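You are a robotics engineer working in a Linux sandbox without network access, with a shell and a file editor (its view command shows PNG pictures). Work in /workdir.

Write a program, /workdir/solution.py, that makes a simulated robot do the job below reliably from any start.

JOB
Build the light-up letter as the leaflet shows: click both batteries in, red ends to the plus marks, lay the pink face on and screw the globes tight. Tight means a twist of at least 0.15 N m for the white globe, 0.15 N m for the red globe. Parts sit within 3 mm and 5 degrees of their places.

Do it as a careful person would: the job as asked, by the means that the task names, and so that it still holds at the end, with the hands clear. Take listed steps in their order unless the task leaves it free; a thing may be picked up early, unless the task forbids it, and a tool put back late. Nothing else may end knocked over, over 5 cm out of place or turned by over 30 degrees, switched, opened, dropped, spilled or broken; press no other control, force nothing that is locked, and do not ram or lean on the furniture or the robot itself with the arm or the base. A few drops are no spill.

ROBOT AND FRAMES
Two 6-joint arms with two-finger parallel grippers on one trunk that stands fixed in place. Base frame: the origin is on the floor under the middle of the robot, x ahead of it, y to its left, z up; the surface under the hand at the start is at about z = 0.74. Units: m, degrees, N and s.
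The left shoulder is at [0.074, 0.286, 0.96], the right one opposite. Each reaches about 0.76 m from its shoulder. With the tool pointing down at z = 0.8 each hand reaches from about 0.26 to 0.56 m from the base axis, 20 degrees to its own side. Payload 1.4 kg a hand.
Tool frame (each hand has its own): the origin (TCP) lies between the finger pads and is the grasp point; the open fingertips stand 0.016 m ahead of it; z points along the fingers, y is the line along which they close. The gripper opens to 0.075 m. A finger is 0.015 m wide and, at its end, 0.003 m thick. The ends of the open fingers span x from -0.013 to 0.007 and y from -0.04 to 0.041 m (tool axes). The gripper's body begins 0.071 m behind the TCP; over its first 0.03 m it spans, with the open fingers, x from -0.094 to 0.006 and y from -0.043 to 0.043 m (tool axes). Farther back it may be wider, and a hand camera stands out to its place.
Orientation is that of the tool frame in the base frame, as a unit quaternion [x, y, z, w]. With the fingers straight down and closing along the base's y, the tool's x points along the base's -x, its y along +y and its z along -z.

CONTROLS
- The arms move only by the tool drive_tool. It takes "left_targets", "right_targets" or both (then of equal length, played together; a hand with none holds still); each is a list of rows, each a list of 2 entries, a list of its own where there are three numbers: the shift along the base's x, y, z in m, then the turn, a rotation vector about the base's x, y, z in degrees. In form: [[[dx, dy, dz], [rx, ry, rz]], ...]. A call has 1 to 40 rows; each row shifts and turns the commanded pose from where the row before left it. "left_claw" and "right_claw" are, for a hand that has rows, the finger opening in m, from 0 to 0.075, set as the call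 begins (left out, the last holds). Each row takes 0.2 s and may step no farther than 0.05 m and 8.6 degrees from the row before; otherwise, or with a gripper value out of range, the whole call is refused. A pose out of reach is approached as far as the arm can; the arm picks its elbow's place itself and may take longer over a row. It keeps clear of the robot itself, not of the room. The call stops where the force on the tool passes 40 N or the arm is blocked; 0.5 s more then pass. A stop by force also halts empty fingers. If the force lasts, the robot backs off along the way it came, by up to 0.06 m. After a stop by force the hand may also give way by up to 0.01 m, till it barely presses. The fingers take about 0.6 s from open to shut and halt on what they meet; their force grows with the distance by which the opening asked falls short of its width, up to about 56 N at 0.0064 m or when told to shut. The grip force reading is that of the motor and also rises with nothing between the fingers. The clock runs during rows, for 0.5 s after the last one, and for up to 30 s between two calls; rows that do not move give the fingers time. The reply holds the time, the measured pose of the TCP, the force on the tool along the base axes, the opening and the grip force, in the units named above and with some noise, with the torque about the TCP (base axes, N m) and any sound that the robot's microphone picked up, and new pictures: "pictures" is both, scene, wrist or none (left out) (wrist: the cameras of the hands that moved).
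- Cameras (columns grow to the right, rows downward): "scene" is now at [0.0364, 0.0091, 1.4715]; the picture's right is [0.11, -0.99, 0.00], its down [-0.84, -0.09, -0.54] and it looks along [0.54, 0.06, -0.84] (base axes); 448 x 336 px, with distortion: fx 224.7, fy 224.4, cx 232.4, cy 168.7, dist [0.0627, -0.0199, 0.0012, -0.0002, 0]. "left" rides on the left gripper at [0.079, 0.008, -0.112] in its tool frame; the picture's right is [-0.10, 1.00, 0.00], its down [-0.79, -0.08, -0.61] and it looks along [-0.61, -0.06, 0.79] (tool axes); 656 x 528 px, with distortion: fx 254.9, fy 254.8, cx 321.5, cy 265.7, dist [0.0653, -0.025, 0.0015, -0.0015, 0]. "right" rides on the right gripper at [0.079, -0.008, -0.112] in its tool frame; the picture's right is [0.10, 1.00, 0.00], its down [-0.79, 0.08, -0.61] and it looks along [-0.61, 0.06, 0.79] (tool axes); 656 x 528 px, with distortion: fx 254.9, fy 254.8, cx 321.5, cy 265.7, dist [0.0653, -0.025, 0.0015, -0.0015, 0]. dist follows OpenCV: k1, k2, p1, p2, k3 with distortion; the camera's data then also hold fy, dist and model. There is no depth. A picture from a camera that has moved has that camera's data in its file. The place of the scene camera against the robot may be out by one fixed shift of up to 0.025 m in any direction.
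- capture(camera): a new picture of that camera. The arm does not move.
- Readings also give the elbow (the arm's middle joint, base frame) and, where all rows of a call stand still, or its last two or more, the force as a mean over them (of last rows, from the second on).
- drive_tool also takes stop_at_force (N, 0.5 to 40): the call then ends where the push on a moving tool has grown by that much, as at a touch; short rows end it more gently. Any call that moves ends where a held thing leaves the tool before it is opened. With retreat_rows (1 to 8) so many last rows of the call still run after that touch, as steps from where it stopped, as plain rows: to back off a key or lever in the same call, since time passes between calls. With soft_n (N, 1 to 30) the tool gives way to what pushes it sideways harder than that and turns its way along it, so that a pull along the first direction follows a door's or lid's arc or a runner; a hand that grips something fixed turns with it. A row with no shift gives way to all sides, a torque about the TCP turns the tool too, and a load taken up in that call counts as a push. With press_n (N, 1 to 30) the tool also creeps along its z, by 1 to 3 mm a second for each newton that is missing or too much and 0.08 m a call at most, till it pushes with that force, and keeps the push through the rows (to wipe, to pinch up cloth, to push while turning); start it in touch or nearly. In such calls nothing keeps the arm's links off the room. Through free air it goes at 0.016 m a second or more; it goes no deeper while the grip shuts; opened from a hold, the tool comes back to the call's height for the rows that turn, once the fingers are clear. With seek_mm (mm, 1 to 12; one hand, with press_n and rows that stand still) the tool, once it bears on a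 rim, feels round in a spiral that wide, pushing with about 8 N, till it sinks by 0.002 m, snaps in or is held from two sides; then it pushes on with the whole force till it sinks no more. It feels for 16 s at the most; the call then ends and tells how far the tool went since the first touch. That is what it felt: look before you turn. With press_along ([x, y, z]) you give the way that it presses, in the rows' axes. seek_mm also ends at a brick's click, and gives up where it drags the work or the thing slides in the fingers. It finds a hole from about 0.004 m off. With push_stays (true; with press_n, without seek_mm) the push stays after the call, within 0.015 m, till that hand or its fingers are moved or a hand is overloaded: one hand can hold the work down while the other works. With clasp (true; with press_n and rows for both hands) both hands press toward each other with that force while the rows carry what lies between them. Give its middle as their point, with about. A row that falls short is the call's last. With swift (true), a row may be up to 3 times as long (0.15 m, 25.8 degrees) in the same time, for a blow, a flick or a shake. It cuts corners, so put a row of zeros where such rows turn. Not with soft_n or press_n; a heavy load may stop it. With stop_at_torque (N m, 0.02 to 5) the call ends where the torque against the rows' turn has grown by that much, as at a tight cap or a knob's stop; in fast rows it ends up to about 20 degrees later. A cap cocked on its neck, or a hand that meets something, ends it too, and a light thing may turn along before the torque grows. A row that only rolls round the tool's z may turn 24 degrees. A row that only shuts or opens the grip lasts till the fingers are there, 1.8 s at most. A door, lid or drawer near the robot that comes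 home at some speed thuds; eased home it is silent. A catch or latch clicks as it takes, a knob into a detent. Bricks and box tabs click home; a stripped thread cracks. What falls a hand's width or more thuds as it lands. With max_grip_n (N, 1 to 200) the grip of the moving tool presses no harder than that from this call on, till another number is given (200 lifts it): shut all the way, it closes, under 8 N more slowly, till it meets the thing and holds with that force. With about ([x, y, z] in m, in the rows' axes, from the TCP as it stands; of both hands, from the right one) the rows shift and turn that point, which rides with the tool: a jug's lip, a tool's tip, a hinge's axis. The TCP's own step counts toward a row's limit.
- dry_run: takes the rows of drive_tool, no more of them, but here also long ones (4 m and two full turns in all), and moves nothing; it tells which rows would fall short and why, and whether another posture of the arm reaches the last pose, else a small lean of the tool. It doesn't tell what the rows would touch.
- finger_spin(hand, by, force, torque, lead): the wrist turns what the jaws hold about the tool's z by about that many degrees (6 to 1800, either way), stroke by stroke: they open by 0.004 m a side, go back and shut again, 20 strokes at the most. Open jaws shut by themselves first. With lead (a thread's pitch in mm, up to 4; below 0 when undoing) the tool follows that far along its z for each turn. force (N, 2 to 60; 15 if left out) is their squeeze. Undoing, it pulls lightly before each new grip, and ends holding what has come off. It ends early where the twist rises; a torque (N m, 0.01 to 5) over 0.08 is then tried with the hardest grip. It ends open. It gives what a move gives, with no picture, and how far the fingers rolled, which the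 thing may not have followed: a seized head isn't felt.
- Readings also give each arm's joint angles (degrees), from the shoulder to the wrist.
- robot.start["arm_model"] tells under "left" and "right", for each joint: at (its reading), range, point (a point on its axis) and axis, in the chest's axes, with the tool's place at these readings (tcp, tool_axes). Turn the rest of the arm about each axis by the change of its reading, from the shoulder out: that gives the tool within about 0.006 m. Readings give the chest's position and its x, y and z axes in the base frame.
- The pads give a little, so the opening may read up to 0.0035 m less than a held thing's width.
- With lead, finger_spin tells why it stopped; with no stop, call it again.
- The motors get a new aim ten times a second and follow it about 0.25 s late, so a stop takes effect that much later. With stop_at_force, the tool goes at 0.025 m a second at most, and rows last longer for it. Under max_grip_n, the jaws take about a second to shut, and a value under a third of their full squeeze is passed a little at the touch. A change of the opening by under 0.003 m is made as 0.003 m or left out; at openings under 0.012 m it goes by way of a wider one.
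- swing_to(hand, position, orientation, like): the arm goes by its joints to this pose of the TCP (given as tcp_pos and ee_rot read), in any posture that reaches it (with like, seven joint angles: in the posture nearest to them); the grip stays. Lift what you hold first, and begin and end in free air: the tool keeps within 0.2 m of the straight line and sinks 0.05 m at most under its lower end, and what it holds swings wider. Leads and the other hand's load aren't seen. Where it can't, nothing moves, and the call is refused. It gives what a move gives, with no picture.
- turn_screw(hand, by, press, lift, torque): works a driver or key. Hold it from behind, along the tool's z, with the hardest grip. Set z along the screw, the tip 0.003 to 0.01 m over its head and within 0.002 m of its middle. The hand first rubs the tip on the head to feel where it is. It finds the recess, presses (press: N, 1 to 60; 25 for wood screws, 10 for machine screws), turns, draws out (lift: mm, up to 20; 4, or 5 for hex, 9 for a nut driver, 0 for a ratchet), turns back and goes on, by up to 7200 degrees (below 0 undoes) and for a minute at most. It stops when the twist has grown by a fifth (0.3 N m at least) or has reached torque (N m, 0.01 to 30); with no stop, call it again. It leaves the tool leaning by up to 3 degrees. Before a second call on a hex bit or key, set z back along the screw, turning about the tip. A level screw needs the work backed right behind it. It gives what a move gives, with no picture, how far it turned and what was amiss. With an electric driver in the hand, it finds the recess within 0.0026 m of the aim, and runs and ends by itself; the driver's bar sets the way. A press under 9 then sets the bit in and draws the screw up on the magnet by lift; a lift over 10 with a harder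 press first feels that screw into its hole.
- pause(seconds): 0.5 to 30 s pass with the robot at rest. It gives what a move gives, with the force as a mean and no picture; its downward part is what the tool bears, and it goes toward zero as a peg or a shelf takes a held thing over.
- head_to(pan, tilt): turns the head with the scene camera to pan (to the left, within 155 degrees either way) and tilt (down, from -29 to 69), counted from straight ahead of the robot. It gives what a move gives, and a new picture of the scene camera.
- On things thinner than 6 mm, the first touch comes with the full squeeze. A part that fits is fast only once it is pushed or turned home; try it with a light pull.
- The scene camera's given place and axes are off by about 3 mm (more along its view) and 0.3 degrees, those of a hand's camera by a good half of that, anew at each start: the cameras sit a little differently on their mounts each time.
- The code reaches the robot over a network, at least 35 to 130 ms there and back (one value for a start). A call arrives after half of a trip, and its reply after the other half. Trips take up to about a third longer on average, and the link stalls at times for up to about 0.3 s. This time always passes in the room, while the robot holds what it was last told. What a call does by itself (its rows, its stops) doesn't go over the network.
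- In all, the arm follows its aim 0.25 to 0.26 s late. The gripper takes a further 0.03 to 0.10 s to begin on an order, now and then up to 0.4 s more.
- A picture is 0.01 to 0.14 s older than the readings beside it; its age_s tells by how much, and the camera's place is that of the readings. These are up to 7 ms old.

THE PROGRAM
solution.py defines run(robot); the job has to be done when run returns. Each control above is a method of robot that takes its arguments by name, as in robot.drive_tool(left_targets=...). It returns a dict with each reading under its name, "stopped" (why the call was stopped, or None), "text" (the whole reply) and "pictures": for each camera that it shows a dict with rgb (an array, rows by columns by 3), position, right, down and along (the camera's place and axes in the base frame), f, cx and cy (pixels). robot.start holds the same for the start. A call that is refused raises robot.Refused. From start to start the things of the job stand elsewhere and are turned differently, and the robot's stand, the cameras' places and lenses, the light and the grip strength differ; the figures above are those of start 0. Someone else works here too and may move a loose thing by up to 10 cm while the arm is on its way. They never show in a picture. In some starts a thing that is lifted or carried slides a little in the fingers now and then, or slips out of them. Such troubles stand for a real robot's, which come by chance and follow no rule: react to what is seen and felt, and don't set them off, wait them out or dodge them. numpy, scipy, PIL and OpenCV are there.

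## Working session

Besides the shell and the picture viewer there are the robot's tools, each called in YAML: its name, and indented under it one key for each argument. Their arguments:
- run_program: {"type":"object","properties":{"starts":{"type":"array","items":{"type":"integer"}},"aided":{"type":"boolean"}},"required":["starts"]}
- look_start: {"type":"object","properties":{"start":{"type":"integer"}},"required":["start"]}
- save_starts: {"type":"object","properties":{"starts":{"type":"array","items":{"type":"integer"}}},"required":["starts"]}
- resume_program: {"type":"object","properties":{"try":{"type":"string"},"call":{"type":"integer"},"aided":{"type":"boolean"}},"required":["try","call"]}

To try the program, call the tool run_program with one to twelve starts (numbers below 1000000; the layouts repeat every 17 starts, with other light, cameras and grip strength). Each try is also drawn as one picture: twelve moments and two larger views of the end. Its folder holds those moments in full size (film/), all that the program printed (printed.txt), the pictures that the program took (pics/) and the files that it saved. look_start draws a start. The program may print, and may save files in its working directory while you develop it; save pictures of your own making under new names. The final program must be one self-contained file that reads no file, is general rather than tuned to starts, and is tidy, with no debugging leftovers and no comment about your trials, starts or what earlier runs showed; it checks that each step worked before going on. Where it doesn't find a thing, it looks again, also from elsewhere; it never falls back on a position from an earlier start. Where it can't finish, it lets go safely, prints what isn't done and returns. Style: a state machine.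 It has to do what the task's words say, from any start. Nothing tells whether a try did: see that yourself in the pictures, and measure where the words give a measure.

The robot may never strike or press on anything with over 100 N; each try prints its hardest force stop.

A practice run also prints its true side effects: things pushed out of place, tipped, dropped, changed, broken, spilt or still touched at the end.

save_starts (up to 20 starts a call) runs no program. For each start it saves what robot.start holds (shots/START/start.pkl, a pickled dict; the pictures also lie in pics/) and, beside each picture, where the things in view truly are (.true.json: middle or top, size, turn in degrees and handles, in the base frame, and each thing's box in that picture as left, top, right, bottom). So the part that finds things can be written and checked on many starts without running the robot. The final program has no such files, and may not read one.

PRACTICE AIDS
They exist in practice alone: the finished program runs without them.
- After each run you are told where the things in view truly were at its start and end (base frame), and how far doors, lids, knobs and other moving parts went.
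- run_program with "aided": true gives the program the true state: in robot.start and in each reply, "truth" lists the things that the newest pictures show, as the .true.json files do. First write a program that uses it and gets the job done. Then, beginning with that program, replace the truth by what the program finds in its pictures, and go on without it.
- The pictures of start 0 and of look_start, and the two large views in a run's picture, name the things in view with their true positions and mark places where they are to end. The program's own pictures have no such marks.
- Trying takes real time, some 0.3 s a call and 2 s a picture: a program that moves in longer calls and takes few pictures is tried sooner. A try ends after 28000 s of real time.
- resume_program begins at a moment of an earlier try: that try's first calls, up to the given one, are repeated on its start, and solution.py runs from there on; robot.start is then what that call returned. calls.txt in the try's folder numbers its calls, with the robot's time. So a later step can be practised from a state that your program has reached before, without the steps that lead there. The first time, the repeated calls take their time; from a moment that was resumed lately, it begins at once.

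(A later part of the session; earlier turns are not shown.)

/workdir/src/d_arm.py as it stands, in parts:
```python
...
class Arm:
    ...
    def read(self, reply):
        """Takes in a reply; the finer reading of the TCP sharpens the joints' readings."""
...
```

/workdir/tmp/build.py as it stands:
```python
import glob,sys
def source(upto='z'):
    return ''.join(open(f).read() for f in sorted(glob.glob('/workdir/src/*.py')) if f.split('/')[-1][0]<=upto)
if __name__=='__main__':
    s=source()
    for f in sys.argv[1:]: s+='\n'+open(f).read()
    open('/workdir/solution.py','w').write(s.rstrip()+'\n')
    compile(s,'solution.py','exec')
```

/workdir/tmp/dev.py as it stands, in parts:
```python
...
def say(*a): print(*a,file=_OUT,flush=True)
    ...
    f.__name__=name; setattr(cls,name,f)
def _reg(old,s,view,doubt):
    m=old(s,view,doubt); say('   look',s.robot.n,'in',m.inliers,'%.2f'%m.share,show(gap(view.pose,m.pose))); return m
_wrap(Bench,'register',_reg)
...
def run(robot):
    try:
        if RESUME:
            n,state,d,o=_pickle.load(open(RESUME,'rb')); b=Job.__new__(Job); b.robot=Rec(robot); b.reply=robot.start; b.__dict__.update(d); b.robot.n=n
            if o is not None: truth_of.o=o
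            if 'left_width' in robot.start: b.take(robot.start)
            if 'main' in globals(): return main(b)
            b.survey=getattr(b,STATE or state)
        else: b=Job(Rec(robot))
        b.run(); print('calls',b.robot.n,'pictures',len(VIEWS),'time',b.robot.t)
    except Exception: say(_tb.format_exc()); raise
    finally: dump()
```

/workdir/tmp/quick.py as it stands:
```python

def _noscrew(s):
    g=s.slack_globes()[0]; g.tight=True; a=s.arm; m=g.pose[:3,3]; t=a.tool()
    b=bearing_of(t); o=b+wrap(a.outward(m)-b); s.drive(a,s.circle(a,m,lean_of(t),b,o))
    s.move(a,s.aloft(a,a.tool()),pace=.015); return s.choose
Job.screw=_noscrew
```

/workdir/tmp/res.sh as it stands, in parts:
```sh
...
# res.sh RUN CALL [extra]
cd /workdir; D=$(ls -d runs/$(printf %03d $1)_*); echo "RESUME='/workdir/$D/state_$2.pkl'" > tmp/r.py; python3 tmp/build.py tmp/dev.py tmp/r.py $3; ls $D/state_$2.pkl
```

run_program:
  starts: [100,101,102,103,104,105,106,107,108,109,110,111]
  aided: true

```text
start 100: the program crashed; ended at 6 s after 3 calls; force stops 0; side effects: none; picture: runs/031_start100/film.png
truly, at the start (base frame, m): marquee letter face middle [0.496, 0.415, 0.763], turned 0.0 degrees; battery middle [0.412, -0.005, 0.76], turned 0.0 degrees; battery middle [0.412, -0.06, 0.76], turned 0.0 degrees; white globe middle [0.512, -0.005, 0.768], turned -90.0 degrees; red globe middle [0.512, -0.145, 0.768], turned -90.0 degrees; white globe middle [0.512, -0.075, 0.768], turned -90.0 degrees; red globe middle [0.582, -0.04, 0.768], turned -90.0 degrees; white globe middle [0.582, -0.11, 0.768], turned -90.0 degrees; marquee letter shell middle [0.496, 0.16, 0.773], turned 0.0 degrees; marquee letter work board middle [0.497, 0.16,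 0.75], turned -90.0 degrees
truly, at the end (base frame, m): marquee letter face middle [0.496, 0.415, 0.763], turned 0.0 degrees; battery middle [0.412, -0.005, 0.76], turned 0.0 degrees; battery middle [0.412, -0.06, 0.76], turned 0.0 degrees; white globe middle [0.512, -0.005, 0.768], turned -90.0 degrees; red globe middle [0.512, -0.145, 0.768], turned -90.0 degrees; white globe middle [0.512, -0.075, 0.768], turned -90.0 degrees; red globe middle [0.582, -0.04, 0.768], turned -90.0 degrees; white globe middle [0.582, -0.11, 0.768], turned -90.0 degrees; marquee letter work board middle [0.497, 0.16, 0.75], turned -90.0 degrees; marquee letter shell middle [0.496, 0.16, 0.773], turned 0.0 degrees
Traceback (most recent call last):
  File "solution.py", line 1630, in run
    b.run(); print('calls',b.robot.n,'pictures',len(VIEWS),'time',b.robot.t)
    ~~~~~^^
  File "solution.py", line 1257, in run
    state = state()
  File "solution.py", line 1583, in f
    def f(s,*a,**k): return fn(old,s,*a,**k)
                            ~~^^^^^^^^^^^^^^
  File "solution.py", line 1617, in _state
    try: return old(s)
                ~~~^^^
  File "solution.py", line 1347, in survey
    self.view_from(side, *viewpoint)
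    ~~~~~~~~~~~~~~^^^^^^^^^^^^^^^^^^
  File "solution.py", line 1297, in view_from
    view = self.look(arm)
  File "solution.py", line 1583, in f
    def f(s,*a,**k): return fn(old,s,*a,**k)
                            ~~^^^^^^^^^^^^^^
  File "solution.py", line 1589, in _look
    v=old(s,arm); VIEWS.append(dict(n=s.robot.n,side=arm.side,pose=v.pose,tool=arm.tool(),width=arm.width,placed=v.placed,truth=s.robot.truth,parts=[dict(p.__dict__) for p in s.parts],plus=list(s.plus_ends))); return v
  File "solution.py", line 981, in look
    match = self.register(view, arm.camera_doubt(), board=False)
  File "solution.py", line 1583, in f
    def f(s,*a,**k): return fn(old,s,*a,**k)
                            ~~^^^^^^^^^^^^^^
TypeError: _reg() got an unexpected keyword argument 'board'

start 101: the program crashed; ended at 4 s after 3 calls; force stops 0; side effects: none; picture: runs/031_start101/film.png
truly, at the start (base frame, m): marquee letter face middle [0.396, 0.215, 0.763], turned 0.0 degrees; battery middle [0.312, -0.205, 0.76], turned 0.0 degrees; battery middle [0.312, -0.26, 0.76], turned 0.0 degrees; white globe middle [0.412, -0.205, 0.768], turned -90.0 degrees; red globe middle [0.412, -0.345, 0.768], turned -90.0 degrees; white globe middle [0.412, -0.275, 0.768], turned -90.0 degrees; red globe middle [0.482, -0.24, 0.768], turned -90.0 degrees; white globe middle [0.482, -0.31, 0.768], turned -90.0 degrees; marquee letter shell middle [0.396, -0.04, 0.773], turned 0.0 degrees; marquee letter work board middle [0.397, -0.04, 0.75], turned -90.0 degrees; marquee letter leaflet middle [0.7, 0.031, 0.873], turned -92.0 degrees
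truly, at the end (base frame, m): marquee letter face middle [0.396, 0.215, 0.763], turned 0.0 degrees; battery middle [0.312, -0.205, 0.76], turned 0.0 degrees; battery middle [0.312, -0.26, 0.76], turned 0.0 degrees; white globe middle [0.412, -0.205, 0.768], turned -90.0 degrees; red globe middle [0.412, -0.345, 0.768], turned -90.0 degrees; white globe middle [0.412, -0.275, 0.768], turned -90.0 degrees; red globe middle [0.482, -0.24, 0.768], turned -90.0 degrees; white globe middle [0.482, -0.31, 0.768], turned -90.0 degrees; marquee letter work board middle [0.397, -0.04, 0.75], turned -90.0 degrees; marquee letter shell middle [0.396, -0.04, 0.773], turned 0.0 degrees; marquee letter leaflet middle [0.7, 0.031, 0.873], turned -92.0 degrees
Traceback (most recent call last):
  File "solution.py", line 1630, in run
    b.run(); print('calls',b.robot.n,'pictures',len(VIEWS),'time',b.robot.t)
    ~~~~~^^
  File "solution.py", line 1257, in run
    state = state()
  File "solution.py", line 1583, in f
    def f(s,*a,**k): return fn(old,s,*a,**k)
                            ~~^^^^^^^^^^^^^^
  File "solution.py", line 1617, in _state
    try: return old(s)
                ~~~^^^
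  File "solution.py", line 1347, in survey
    self.view_from(side, *viewpoint)
    ~~~~~~~~~~~~~~^^^^^^^^^^^^^^^^^^
  File "solution.py", line 1297, in view_from
    view = self.look(arm)
  File "solution.py", line 1583, in f
    def f(s,*a,**k): return fn(old,s,*a,**k)
                            ~~^^^^^^^^^^^^^^
  File "solution.py", line 1589, in _look
    v=old(s,arm); VIEWS.append(dict(n=s.robot.n,side=arm.side,pose=v.pose,tool=arm.tool(),width=arm.width,placed=v.placed,truth=s.robot.truth,parts=[dict(p.__dict__) for p in s.parts],plus=list(s.plus_ends))); return v
  File "solution.py", line 981, in look
    match = self.register(view, arm.camera_doubt(), board=False)
  File "solution.py", line 1583, in f
    def f(s,*a,**k): return fn(old,s,*a,**k)
                            ~~^^^^^^^^^^^^^^
TypeError: _reg() got an unexpected keyword argument 'board'

start 102: the program crashed; ended at 5 s after 3 calls; force stops 0; side effects: none; picture: runs/031_start102/film.png
truly, at the start (base frame, m): marquee letter face middle [0.496, 0.265, 0.763], turned 0.0 degrees; battery middle [0.412, -0.155, 0.76], turned 0.0 degrees; battery middle [0.412, -0.21, 0.76], turned 0.0 degrees; white globe middle [0.512, -0.155, 0.768], turned -90.0 degrees; red globe middle [0.512, -0.295, 0.768], turned -90.0 degrees; white globe middle [0.512, -0.225, 0.768], turned -90.0 degrees; red globe middle [0.582, -0.19, 0.768], turned -90.0 degrees; white globe middle [0.582, -0.26, 0.768], turned -90.0 degrees; marquee letter shell middle [0.496, 0.01, 0.773], turned 0.0 degrees; marquee letter work board middle [0.497, 0.01, 0.75], turned -90.0 degrees
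truly, at the end (base frame, m): marquee letter face middle [0.496, 0.265, 0.763], turned 0.0 degrees; battery middle [0.412, -0.155, 0.76], turned 0.0 degrees; battery middle [0.412, -0.21, 0.76], turned 0.0 degrees; white globe middle [0.512, -0.155, 0.768], turned -90.0 degrees; red globe middle [0.512, -0.295, 0.768], turned -90.0 degrees; white globe middle [0.512, -0.225, 0.768], turned -90.0 degrees; red globe middle [0.582, -0.19, 0.768], turned -90.0 degrees; white globe middle [0.582, -0.26, 0.768], turned -90.0 degrees; marquee letter work board middle [0.497, 0.01, 0.75], turned -90.0 degrees; marquee letter shell middle [0.496, 0.01, 0.773], turned 0.0 degrees; marquee letter leaflet middle [0.78, 0.12, 0.873], turned -93.0 degrees
Traceback (most recent call last):
  File "solution.py", line 1630, in run
    b.run(); print('calls',b.robot.n,'pictures',len(VIEWS),'time',b.robot.t)
    ~~~~~^^
  File "solution.py", line 1257, in run
    state = state()
  File "solution.py", line 1583, in f
    def f(s,*a,**k): return fn(old,s,*a,**k)
                            ~~^^^^^^^^^^^^^^
  File "solution.py", line 1617, in _state
    try: return old(s)
                ~~~^^^
  File "solution.py", line 1347, in survey
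    self.view_from(side, *viewpoint)
    ~~~~~~~~~~~~~~^^^^^^^^^^^^^^^^^^
  File "solution.py", line 1297, in view_from
    view = self.look(arm)
  File "solution.py", line 1583, in f
    def f(s,*a,**k): return fn(old,s,*a,**k)
                            ~~^^^^^^^^^^^^^^
  File "solution.py", line 1589, in _look
    v=old(s,arm); VIEWS.append(dict(n=s.robot.n,side=arm.side,pose=v.pose,tool=arm.tool(),width=arm.width,placed=v.placed,truth=s.robot.truth,parts=[dict(p.__dict__) for p in s.parts],plus=list(s.plus_ends))); return v
  File "solution.py", line 981, in look
    match = self.register(view, arm.camera_doubt(), board=False)
  File "solution.py", line 1583, in f
    def f(s,*a,**k): return fn(old,s,*a,**k)
                            ~~^^^^^^^^^^^^^^
TypeError: _reg() got an unexpected keyword argument 'board'

start 103: the program crashed; ended at 5 s after 3 calls; force stops 0; side effects: none; picture: runs/031_start103/film.png
truly, at the start (base frame, m): marquee letter face middle [0.546, 0.215, 0.763], turned 0.0 degrees; battery middle [0.462, -0.205, 0.76], turned 0.0 degrees; battery middle [0.462, -0.26, 0.76], turned 0.0 degrees; white globe middle [0.562, -0.205, 0.768], turned -90.0 degrees; red globe middle [0.562, -0.345, 0.768], turned -90.0 degrees; white globe middle [0.562, -0.275, 0.768], turned -90.0 degrees; red globe middle [0.632, -0.24, 0.768], turned -90.0 degrees; white globe middle [0.632, -0.31, 0.768], turned -90.0 degrees; marquee letter shell middle [0.546, -0.04, 0.773], turned 0.0 degrees; marquee letter work board middle [0.547, -0.04, 0.75], turned -90.0 degrees
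truly, at the end (base frame, m): marquee letter face middle [0.546, 0.215, 0.763], turned 0.0 degrees; battery middle [0.462, -0.205, 0.76], turned 0.0 degrees; battery middle [0.462, -0.26, 0.76], turned 0.0 degrees; white globe middle [0.562, -0.205, 0.768], turned -90.0 degrees; red globe middle [0.562, -0.345, 0.768], turned -90.0 degrees; white globe middle [0.562, -0.275, 0.768], turned -90.0 degrees; red globe middle [0.632, -0.24, 0.768], turned -90.0 degrees; white globe middle [0.632, -0.31, 0.768], turned -90.0 degrees; marquee letter shell middle [0.546, -0.04, 0.773], turned 0.0 degrees; marquee letter work board middle [0.547, -0.04, 0.75], turned -90.0 degrees
Traceback (most recent call last):
  File "solution.py", line 1630, in run
    b.run(); print('calls',b.robot.n,'pictures',len(VIEWS),'time',b.robot.t)
    ~~~~~^^
  File "solution.py", line 1257, in run
    state = state()
  File "solution.py", line 1583, in f
    def f(s,*a,**k): return fn(old,s,*a,**k)
                            ~~^^^^^^^^^^^^^^
  File "solution.py", line 1617, in _state
    try: return old(s)
                ~~~^^^
  File "solution.py", line 1347, in survey
    self.view_from(side, *viewpoint)
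    ~~~~~~~~~~~~~~^^^^^^^^^^^^^^^^^^
  File "solution.py", line 1297, in view_from
    view = self.look(arm)
  File "solution.py", line 1583, in f
    def f(s,*a,**k): return fn(old,s,*a,**k)
                            ~~^^^^^^^^^^^^^^
  File "solution.py", line 1589, in _look
    v=old(s,arm); VIEWS.append(dict(n=s.robot.n,side=arm.side,pose=v.pose,tool=arm.tool(),width=arm.width,placed=v.placed,truth=s.robot.truth,parts=[dict(p.__dict__) for p in s.parts],plus=list(s.plus_ends))); return v
  File "solution.py", line 981, in look
    match = self.register(view, arm.camera_doubt(), board=False)
  File "solution.py", line 1583, in f
    def f(s,*a,**k): return fn(old,s,*a,**k)
                            ~~^^^^^^^^^^^^^^
TypeError: _reg() got an unexpected keyword argument 'board'

start 104: the program crashed; ended at 4 s after 3 calls; force stops 0; side effects: none; picture: runs/031_start104/film.png
truly, at the start (base frame, m): marquee letter face middle [0.496, 0.365, 0.763], turned 0.0 degrees; battery middle [0.412, -0.055, 0.76], turned 0.0 degrees; battery middle [0.412, -0.11, 0.76], turned 0.0 degrees; white globe middle [0.512, -0.055, 0.768], turned -90.0 degrees; red globe middle [0.512, -0.195, 0.768], turned -90.0 degrees; white globe middle [0.512, -0.125, 0.768], turned -90.0 degrees; red globe middle [0.582, -0.09, 0.768], turned -90.0 degrees; white globe middle [0.582, -0.16, 0.768], turned -90.0 degrees; marquee letter shell middle [0.496, 0.11, 0.773], turned 0.0 degrees; marquee letter work board middle [0.497, 0.11, 0.75], turned -90.0 degrees
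truly, at the end (base frame, m): marquee letter face middle [0.496, 0.365, 0.763], turned 0.0 degrees; battery middle [0.412, -0.055, 0.76], turned 0.0 degrees; battery middle [0.412, -0.11, 0.76], turned 0.0 degrees; white globe middle [0.512, -0.055, 0.768], turned -90.0 degrees; red globe middle [0.512, -0.195, 0.768], turned -90.0 degrees; white globe middle [0.512, -0.125, 0.768], turned -90.0 degrees; red globe middle [0.582, -0.09, 0.768], turned -90.0 degrees; white globe middle [0.582, -0.16, 0.768], turned -90.0 degrees; marquee letter work board middle [0.497, 0.11, 0.75], turned -90.0 degrees; marquee letter shell middle [0.496, 0.11, 0.773], turned 0.0 degrees
Traceback (most recent call last):
  File "solution.py", line 1630, in run
    b.run(); print('calls',b.robot.n,'pictures',len(VIEWS),'time',b.robot.t)
    ~~~~~^^
  File "solution.py", line 1257, in run
    state = state()
  File "solution.py", line 1583, in f
    def f(s,*a,**k): return fn(old,s,*a,**k)
                            ~~^^^^^^^^^^^^^^
  File "solution.py", line 1617, in _state
    try: return old(s)
                ~~~^^^
  File "solution.py", line 1347, in survey
    self.view_from(side, *viewpoint)
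    ~~~~~~~~~~~~~~^^^^^^^^^^^^^^^^^^
  File "solution.py", line 1297, in view_from
    view = self.look(arm)
  File "solution.py", line 1583, in f
    def f(s,*a,**k): return fn(old,s,*a,**k)
                            ~~^^^^^^^^^^^^^^
  File "solution.py", line 1589, in _look
    v=old(s,arm); VIEWS.append(dict(n=s.robot.n,side=arm.side,pose=v.pose,tool=arm.tool(),width=arm.width,placed=v.placed,truth=s.robot.truth,parts=[dict(p.__dict__) for p in s.parts],plus=list(s.plus_ends))); return v
  File "solution.py", line 981, in look
    match = self.register(view, arm.camera_doubt(), board=False)
  File "solution.py", line 1583, in f
    def f(s,*a,**k): return fn(old,s,*a,**k)
                            ~~^^^^^^^^^^^^^^
TypeError: _reg() got an unexpected keyword argument 'board'

start 105: the program crashed; ended at 4 s after 3 calls; force stops 0; side effects: none; picture: runs/031_start105/film.png
truly, at the start (base frame, m): marquee letter face middle [0.446, 0.215, 0.763], turned 0.0 degrees; battery middle [0.362, -0.205, 0.76], turned 0.0 degrees; battery middle [0.362, -0.26, 0.76], turned 0.0 degrees; white globe middle [0.462, -0.205, 0.768], turned -90.0 degrees; red globe middle [0.462, -0.345, 0.768], turned -90.0 degrees; white globe middle [0.462, -0.275, 0.768], turned -90.0 degrees; red globe middle [0.532, -0.24, 0.768], turned -90.0 degrees; white globe middle [0.532, -0.31, 0.768], turned -90.0 degrees; marquee letter shell middle [0.446, -0.04, 0.773], turned 0.0 degrees; marquee letter work board middle [0.447, -0.04, 0.75], turned -90.0 degrees
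truly, at the end (base frame, m): marquee letter face middle [0.446, 0.215, 0.763], turned 0.0 degrees; battery middle [0.362, -0.205, 0.76], turned 0.0 degrees; battery middle [0.362, -0.26, 0.76], turned 0.0 degrees; white globe middle [0.462, -0.205, 0.768], turned -90.0 degrees; red globe middle [0.462, -0.345, 0.768], turned -90.0 degrees; white globe middle [0.462, -0.275, 0.768], turned -90.0 degrees; red globe middle [0.532, -0.24, 0.768], turned -90.0 degrees; white globe middle [0.532, -0.31, 0.768], turned -90.0 degrees; marquee letter work board middle [0.447, -0.04, 0.75], turned -90.0 degrees; marquee letter shell middle [0.446, -0.04, 0.773], turned 0.0 degrees; marquee letter leaflet middle [0.766, -0.001, 0.873], turned -84.0 degrees
Traceback (most recent call last):
  File "solution.py", line 1630, in run
    b.run(); print('calls',b.robot.n,'pictures',len(VIEWS),'time',b.robot.t)
    ~~~~~^^
  File "solution.py", line 1257, in run
    state = state()
  File "solution.py", line 1583, in f
    def f(s,*a,**k): return fn(old,s,*a,**k)
                            ~~^^^^^^^^^^^^^^
  File "solution.py", line 1617, in _state
    try: return old(s)
                ~~~^^^
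  File "solution.py", line 1347, in survey
    self.view_from(side, *viewpoint)
    ~~~~~~~~~~~~~~^^^^^^^^^^^^^^^^^^
  File "solution.py", line 1297, in view_from
    view = self.look(arm)
  File "solution.py", line 1583, in f
    def f(s,*a,**k): return fn(old,s,*a,**k)
                            ~~^^^^^^^^^^^^^^
  File "solution.py", line 1589, in _look
    v=old(s,arm); VIEWS.append(dict(n=s.robot.n,side=arm.side,pose=v.pose,tool=arm.tool(),width=arm.width,placed=v.placed,truth=s.robot.truth,parts=[dict(p.__dict__) for p in s.parts],plus=list(s.plus_ends))); return v
  File "solution.py", line 981, in look
    match = self.register(view, arm.camera_doubt(), board=False)
  File "solution.py", line 1583, in f
    def f(s,*a,**k): return fn(old,s,*a,**k)
                            ~~^^^^^^^^^^^^^^
TypeError: _reg() got an unexpected keyword argument 'board'

start 106: the program crashed; ended at 5 s after 3 calls; force stops 0; side effects: none; picture: runs/031_start106/film.png
truly, at the start (base frame, m): marquee letter face middle [0.496, 0.265, 0.763], turned 0.0 degrees; battery middle [0.412, -0.155, 0.76], turned 0.0 degrees; battery middle [0.412, -0.21, 0.76], turned 0.0 degrees; white globe middle [0.512, -0.155, 0.768], turned -90.0 degrees; red globe middle [0.512, -0.295, 0.768], turned -90.0 degrees; white globe middle [0.512, -0.225, 0.768], turned -90.0 degrees; red globe middle [0.582, -0.19, 0.768], turned -90.0 degrees; white globe middle [0.582, -0.26, 0.768], turned -90.0 degrees; marquee letter shell middle [0.496, 0.01, 0.773], turned 0.0 degrees; marquee letter work board middle [0.497, 0.01, 0.75], turned -90.0 degrees
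truly, at the end (base frame, m): marquee letter face middle [0.496, 0.265, 0.763], turned 0.0 degrees; battery middle [0.412, -0.155, 0.76], turned 0.0 degrees; battery middle [0.412, -0.21, 0.76], turned 0.0 degrees; white globe middle [0.512, -0.155, 0.768], turned -90.0 degrees; red globe middle [0.512, -0.295, 0.768], turned -90.0 degrees; white globe middle [0.512, -0.225, 0.768], turned -90.0 degrees; red globe middle [0.582, -0.19, 0.768], turned -90.0 degrees; white globe middle [0.582, -0.26, 0.768], turned -90.0 degrees; marquee letter work board middle [0.497, 0.01, 0.75], turned -90.0 degrees; marquee letter shell middle [0.496, 0.01, 0.773], turned 0.0 degrees
Traceback (most recent call last):
  File "solution.py", line 1630, in run
    b.run(); print('calls',b.robot.n,'pictures',len(VIEWS),'time',b.robot.t)
    ~~~~~^^
  File "solution.py", line 1257, in run
    state = state()
  File "solution.py", line 1583, in f
    def f(s,*a,**k): return fn(old,s,*a,**k)
                            ~~^^^^^^^^^^^^^^
  File "solution.py", line 1617, in _state
    try: return old(s)
                ~~~^^^
  File "solution.py", line 1347, in survey
    self.view_from(side, *viewpoint)
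    ~~~~~~~~~~~~~~^^^^^^^^^^^^^^^^^^
  File "solution.py", line 1297, in view_from
    view = self.look(arm)
  File "solution.py", line 1583, in f
    def f(s,*a,**k): return fn(old,s,*a,**k)
                            ~~^^^^^^^^^^^^^^
  File "solution.py", line 1589, in _look
    v=old(s,arm); VIEWS.append(dict(n=s.robot.n,side=arm.side,pose=v.pose,tool=arm.tool(),width=arm.width,placed=v.placed,truth=s.robot.truth,parts=[dict(p.__dict__) for p in s.parts],plus=list(s.plus_ends))); return v
  File "solution.py", line 981, in look
    match = self.register(view, arm.camera_doubt(), board=False)
  File "solution.py", line 1583, in f
    def f(s,*a,**k): return fn(old,s,*a,**k)
                            ~~^^^^^^^^^^^^^^
TypeError: _reg() got an unexpected keyword argument 'board'

start 107: the program crashed; ended at 4 s after 3 calls; force stops 0; side effects: none; picture: runs/031_start107/film.png
truly, at the start (base frame, m): marquee letter face middle [0.446, 0.315, 0.763], turned 0.0 degrees; battery middle [0.362, -0.105, 0.76], turned 0.0 degrees; battery middle [0.362, -0.16, 0.76], turned 0.0 degrees; white globe middle [0.462, -0.105, 0.768], turned -90.0 degrees; red globe middle [0.462, -0.245, 0.768], turned -90.0 degrees; white globe middle [0.462, -0.175, 0.768], turned -90.0 degrees; red globe middle [0.532, -0.14, 0.768], turned -90.0 degrees; white globe middle [0.532, -0.21, 0.768], turned -90.0 degrees; marquee letter shell middle [0.446, 0.06, 0.773], turned 0.0 degrees; marquee letter work board middle [0.447, 0.06, 0.75], turned -90.0 degrees
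truly, at the end (base frame, m): marquee letter face middle [0.446, 0.315, 0.763], turned 0.0 degrees; battery middle [0.362, -0.105, 0.76], turned 0.0 degrees; battery middle [0.362, -0.16, 0.76], turned 0.0 degrees; white globe middle [0.462, -0.105, 0.768], turned -90.0 degrees; red globe middle [0.462, -0.245, 0.768], turned -90.0 degrees; white globe middle [0.462, -0.175, 0.768], turned -90.0 degrees; red globe middle [0.532, -0.14, 0.768], turned -90.0 degrees; white globe middle [0.532, -0.21, 0.768], turned -90.0 degrees; marquee letter work board middle [0.447, 0.06, 0.75], turned -90.0 degrees; marquee letter shell middle [0.446, 0.06, 0.773], turned 0.0 degrees
Traceback (most recent call last):
  File "solution.py", line 1630, in run
    b.run(); print('calls',b.robot.n,'pictures',len(VIEWS),'time',b.robot.t)
    ~~~~~^^
  File "solution.py", line 1257, in run
    state = state()
  File "solution.py", line 1583, in f
    def f(s,*a,**k): return fn(old,s,*a,**k)
                            ~~^^^^^^^^^^^^^^
  File "solution.py", line 1617, in _state
    try: return old(s)
                ~~~^^^
  File "solution.py", line 1347, in survey
    self.view_from(side, *viewpoint)
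    ~~~~~~~~~~~~~~^^^^^^^^^^^^^^^^^^
  File "solution.py", line 1297, in view_from
    view = self.look(arm)
  File "solution.py", line 1583, in f
    def f(s,*a,**k): return fn(old,s,*a,**k)
                            ~~^^^^^^^^^^^^^^
  File "solution.py", line 1589, in _look
    v=old(s,arm); VIEWS.append(dict(n=s.robot.n,side=arm.side,pose=v.pose,tool=arm.tool(),width=arm.width,placed=v.placed,truth=s.robot.truth,parts=[dict(p.__dict__) for p in s.parts],plus=list(s.plus_ends))); return v
  File "solution.py", line 981, in look
    match = self.register(view, arm.camera_doubt(), board=False)
  File "solution.py", line 1583, in f
    def f(s,*a,**k): return fn(old,s,*a,**k)
                            ~~^^^^^^^^^^^^^^
TypeError: _reg() got an unexpected keyword argument 'board'

start 108: the program crashed; ended at 4 s after 3 calls; force stops 0; side effects: none; picture: runs/031_start108/film.png
truly, at the start (base frame, m): marquee letter face middle [0.446, 0.315, 0.763], turned 0.0 degrees; battery middle [0.362, -0.105, 0.76], turned 0.0 degrees; battery middle [0.362, -0.16, 0.76], turned 0.0 degrees; white globe middle [0.462, -0.105, 0.768], turned -90.0 degrees; red globe middle [0.462, -0.245, 0.768], turned -90.0 degrees; white globe middle [0.462, -0.175, 0.768], turned -90.0 degrees; red globe middle [0.532, -0.14, 0.768], turned -90.0 degrees; white globe middle [0.532, -0.21, 0.768], turned -90.0 degrees; marquee letter shell middle [0.446, 0.06, 0.773], turned 0.0 degrees; marquee letter work board middle [0.447, 0.06, 0.75], turned -90.0 degrees
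truly, at the end (base frame, m): marquee letter face middle [0.446, 0.315, 0.763], turned 0.0 degrees; battery middle [0.362, -0.105, 0.76], turned 0.0 degrees; battery middle [0.362, -0.16, 0.76], turned 0.0 degrees; white globe middle [0.462, -0.105, 0.768], turned -90.0 degrees; red globe middle [0.462, -0.245, 0.768], turned -90.0 degrees; white globe middle [0.462, -0.175, 0.768], turned -90.0 degrees; red globe middle [0.532, -0.14, 0.768], turned -90.0 degrees; white globe middle [0.532, -0.21, 0.768], turned -90.0 degrees; marquee letter work board middle [0.447, 0.06, 0.75], turned -90.0 degrees; marquee letter shell middle [0.446, 0.06, 0.773], turned 0.0 degrees
Traceback (most recent call last):
  File "solution.py", line 1630, in run
    b.run(); print('calls',b.robot.n,'pictures',len(VIEWS),'time',b.robot.t)
    ~~~~~^^
  File "solution.py", line 1257, in run
    state = state()
  File "solution.py", line 1583, in f
    def f(s,*a,**k): return fn(old,s,*a,**k)
                            ~~^^^^^^^^^^^^^^
  File "solution.py", line 1617, in _state
    try: return old(s)
                ~~~^^^
  File "solution.py", line 1347, in survey
    self.view_from(side, *viewpoint)
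    ~~~~~~~~~~~~~~^^^^^^^^^^^^^^^^^^
  File "solution.py", line 1297, in view_from
    view = self.look(arm)
  File "solution.py", line 1583, in f
    def f(s,*a,**k): return fn(old,s,*a,**k)
                            ~~^^^^^^^^^^^^^^
  File "solution.py", line 1589, in _look
    v=old(s,arm); VIEWS.append(dict(n=s.robot.n,side=arm.side,pose=v.pose,tool=arm.tool(),width=arm.width,placed=v.placed,truth=s.robot.truth,parts=[dict(p.__dict__) for p in s.parts],plus=list(s.plus_ends))); return v
  File "solution.py", line 981, in look
    match = self.register(view, arm.camera_doubt(), board=False)
  File "solution.py", line 1583, in f
    def f(s,*a,**k): return fn(old,s,*a,**k)
                            ~~^^^^^^^^^^^^^^
TypeError: _reg() got an unexpected keyword argument 'board'

start 109: the program crashed; ended at 6 s after 3 calls; force stops 0; side effects: none; picture: runs/031_start109/film.png
truly, at the start (base frame, m): marquee letter face middle [0.496, 0.415, 0.763], turned 0.0 degrees; battery middle [0.412, -0.005, 0.76], turned 0.0 degrees; battery middle [0.412, -0.06, 0.76], turned 0.0 degrees; white globe middle [0.512, -0.005, 0.768], turned -90.0 degrees; red globe middle [0.512, -0.145, 0.768], turned -90.0 degrees; white globe middle [0.512, -0.075, 0.768], turned -90.0 degrees; red globe middle [0.582, -0.04, 0.768], turned -90.0 degrees; white globe middle [0.582, -0.11, 0.768], turned -90.0 degrees; marquee letter shell middle [0.496, 0.16, 0.773], turned 0.0 degrees; marquee letter work board middle [0.497, 0.16, 0.75], turned -90.0 degrees
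truly, at the end (base frame, m): marquee letter face middle [0.496, 0.415, 0.763], turned 0.0 degrees; battery middle [0.412, -0.005, 0.76], turned 0.0 degrees; battery middle [0.412, -0.06, 0.76], turned 0.0 degrees; white globe middle [0.512, -0.005, 0.768], turned -90.0 degrees; red globe middle [0.512, -0.145, 0.768], turned -90.0 degrees; white globe middle [0.512, -0.075, 0.768], turned -90.0 degrees; red globe middle [0.582, -0.04, 0.768], turned -90.0 degrees; white globe middle [0.582, -0.11, 0.768], turned -90.0 degrees; marquee letter work board middle [0.497, 0.16, 0.75], turned -90.0 degrees; marquee letter shell middle [0.496, 0.16, 0.773], turned 0.0 degrees
Traceback (most recent call last):
  File "solution.py", line 1630, in run
    b.run(); print('calls',b.robot.n,'pictures',len(VIEWS),'time',b.robot.t)
    ~~~~~^^
  File "solution.py", line 1257, in run
    state = state()
  File "solution.py", line 1583, in f
    def f(s,*a,**k): return fn(old,s,*a,**k)
                            ~~^^^^^^^^^^^^^^
  File "solution.py", line 1617, in _state
    try: return old(s)
                ~~~^^^
  File "solution.py", line 1347, in survey
    self.view_from(side, *viewpoint)
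    ~~~~~~~~~~~~~~^^^^^^^^^^^^^^^^^^
  File "solution.py", line 1297, in view_from
    view = self.look(arm)
  File "solution.py", line 1583, in f
    def f(s,*a,**k): return fn(old,s,*a,**k)
                            ~~^^^^^^^^^^^^^^
  File "solution.py", line 1589, in _look
    v=old(s,arm); VIEWS.append(dict(n=s.robot.n,side=arm.side,pose=v.pose,tool=arm.tool(),width=arm.width,placed=v.placed,truth=s.robot.truth,parts=[dict(p.__dict__) for p in s.parts],plus=list(s.plus_ends))); return v
  File "solution.py", line 981, in look
    match = self.register(view, arm.camera_doubt(), board=False)
  File "solution.py", line 1583, in f
    def f(s,*a,**k): return fn(old,s,*a,**k)
                            ~~^^^^^^^^^^^^^^
TypeError: _reg() got an unexpected keyword argument 'board'

start 110: the program crashed; ended at 5 s after 3 calls; force stops 0; side effects: none; picture: runs/031_start110/film.png
truly, at the start (base frame, m): marquee letter face middle [0.496, 0.315, 0.763], turned 0.0 degrees; battery middle [0.412, -0.105, 0.76], turned 0.0 degrees; battery middle [0.412, -0.16, 0.76], turned 0.0 degrees; white globe middle [0.512, -0.105, 0.768], turned -90.0 degrees; red globe middle [0.512, -0.245, 0.768], turned -90.0 degrees; white globe middle [0.512, -0.175, 0.768], turned -90.0 degrees; red globe middle [0.582, -0.14, 0.768], turned -90.0 degrees; white globe middle [0.582, -0.21, 0.768], turned -90.0 degrees; marquee letter shell middle [0.496, 0.06, 0.773], turned 0.0 degrees; marquee letter work board middle [0.497, 0.06, 0.75], turned -90.0 degrees
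truly, at the end (base frame, m): marquee letter face middle [0.496, 0.315, 0.763], turned 0.0 degrees; battery middle [0.412, -0.105, 0.76], turned 0.0 degrees; battery middle [0.412, -0.16, 0.76], turned 0.0 degrees; white globe middle [0.512, -0.105, 0.768], turned -90.0 degrees; red globe middle [0.512, -0.245, 0.768], turned -90.0 degrees; white globe middle [0.512, -0.175, 0.768], turned -90.0 degrees; red globe middle [0.582, -0.14, 0.768], turned -90.0 degrees; white globe middle [0.582, -0.21, 0.768], turned -90.0 degrees; marquee letter work board middle [0.497, 0.06, 0.75], turned -90.0 degrees; marquee letter shell middle [0.496, 0.06, 0.773], turned 0.0 degrees; marquee letter leaflet middle [0.8, 0.156, 0.873], turned -82.0 degrees
Traceback (most recent call last):
  File "solution.py", line 1630, in run
    b.run(); print('calls',b.robot.n,'pictures',len(VIEWS),'time',b.robot.t)
    ~~~~~^^
  File "solution.py", line 1257, in run
    state = state()
  File "solution.py", line 1583, in f
    def f(s,*a,**k): return fn(old,s,*a,**k)
                            ~~^^^^^^^^^^^^^^
  File "solution.py", line 1617, in _state
    try: return old(s)
                ~~~^^^
  File "solution.py", line 1347, in survey
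    self.view_from(side, *viewpoint)
    ~~~~~~~~~~~~~~^^^^^^^^^^^^^^^^^^
  File "solution.py", line 1297, in view_from
    view = self.look(arm)
  File "solution.py", line 1583, in f
    def f(s,*a,**k): return fn(old,s,*a,**k)
                            ~~^^^^^^^^^^^^^^
  File "solution.py", line 1589, in _look
    v=old(s,arm); VIEWS.append(dict(n=s.robot.n,side=arm.side,pose=v.pose,tool=arm.tool(),width=arm.width,placed=v.placed,truth=s.robot.truth,parts=[dict(p.__dict__) for p in s.parts],plus=list(s.plus_ends))); return v
  File "solution.py", line 981, in look
    match = self.register(view, arm.camera_doubt(), board=False)
  File "solution.py", line 1583, in f
    def f(s,*a,**k): return fn(old,s,*a,**k)
                            ~~^^^^^^^^^^^^^^
TypeError: _reg() got an unexpected keyword argument 'board'

start 111: the program crashed; ended at 5 s after 3 calls; force stops 0; side effects: none; picture: runs/031_start111/film.png
truly, at the start (base frame, m): marquee letter face middle [0.446, 0.265, 0.763], turned 0.0 degrees; battery middle [0.362, -0.155, 0.76], turned 0.0 degrees; battery middle [0.362, -0.21, 0.76], turned 0.0 degrees; white globe middle [0.462, -0.155, 0.768], turned -90.0 degrees; red globe middle [0.462, -0.295, 0.768], turned -90.0 degrees; white globe middle [0.462, -0.225, 0.768], turned -90.0 degrees; red globe middle [0.532, -0.19, 0.768], turned -90.0 degrees; white globe middle [0.532, -0.26, 0.768], turned -90.0 degrees; marquee letter shell middle [0.446, 0.01, 0.773], turned 0.0 degrees; marquee letter work board middle [0.447, 0.01, 0.75], turned -90.0 degrees
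truly, at the end (base frame, m): marquee letter face middle [0.446, 0.265, 0.763], turned 0.0 degrees; battery middle [0.362, -0.155, 0.76], turned 0.0 degrees; battery middle [0.362, -0.21, 0.76], turned 0.0 degrees; white globe middle [0.462, -0.155, 0.768], turned -90.0 degrees; red globe middle [0.462, -0.295, 0.768], turned -90.0 degrees; white globe middle [0.462, -0.225, 0.768], turned -90.0 degrees; red globe middle [0.532, -0.19, 0.768], turned -90.0 degrees; white globe middle [0.532, -0.26, 0.768], turned -90.0 degrees; marquee letter work board middle [0.447, 0.01, 0.75], turned -90.0 degrees; marquee letter shell middle [0.446, 0.01, 0.773], turned 0.0 degrees; marquee letter leaflet middle [0.739, -0.024, 0.873], turned -97.0 degrees
Traceback (most recent call last):
  File "solution.py", line 1630, in run
    b.run(); print('calls',b.robot.n,'pictures',len(VIEWS),'time',b.robot.t)
    ~~~~~^^
  File "solution.py", line 1257, in run
    state = state()
  File "solution.py", line 1583, in f
    def f(s,*a,**k): return fn(old,s,*a,**k)
                            ~~^^^^^^^^^^^^^^
  File "solution.py", line 1617, in _state
    try: return old(s)
                ~~~^^^
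  File "solution.py", line 1347, in survey
    self.view_from(side, *viewpoint)
    ~~~~~~~~~~~~~~^^^^^^^^^^^^^^^^^^
  File "solution.py", line 1297, in view_from
    view = self.look(arm)
  File "solution.py", line 1583, in f
    def f(s,*a,**k): return fn(old,s,*a,**k)
                            ~~^^^^^^^^^^^^^^
  File "solution.py", line 1589, in _look
    v=old(s,arm); VIEWS.append(dict(n=s.robot.n,side=arm.side,pose=v.pose,tool=arm.tool(),width=arm.width,placed=v.placed,truth=s.robot.truth,parts=[dict(p.__dict__) for p in s.parts],plus=list(s.plus_ends))); return v
  File "solution.py", line 981, in look
    match = self.register(view, arm.camera_doubt(), board=False)
  File "solution.py", line 1583, in f
    def f(s,*a,**k): return fn(old,s,*a,**k)
                            ~~^^^^^^^^^^^^^^
TypeError: _reg() got an unexpected keyword argument 'board'
```

```bash
cd /workdir; python3 - <<'EOF'
p='tmp/dev.py'; s=open(p).read()
s=s.replace('''def _reg(old,s,view,doubt):
    m=old(s,view,doubt); say('   look',s.robot.n,'in',''','''def _reg(old,s,view,doubt,board=True):
    m=old(s,view,doubt,board); say('   look',s.robot.n,'B' if board else 'L',''')
s=s.replace("except Exception: say(_tb.format_exc()); raise","except Exception as e: say('!!!! CRASH',_tb.format_exc()); print('CRASH',repr(e))")
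open(p,'w').write(s)
EOF
python3 tmp/build.py tmp/dev.py tmp/quick.py; rm -rf runs/031_*
```

```text
(no output)
```

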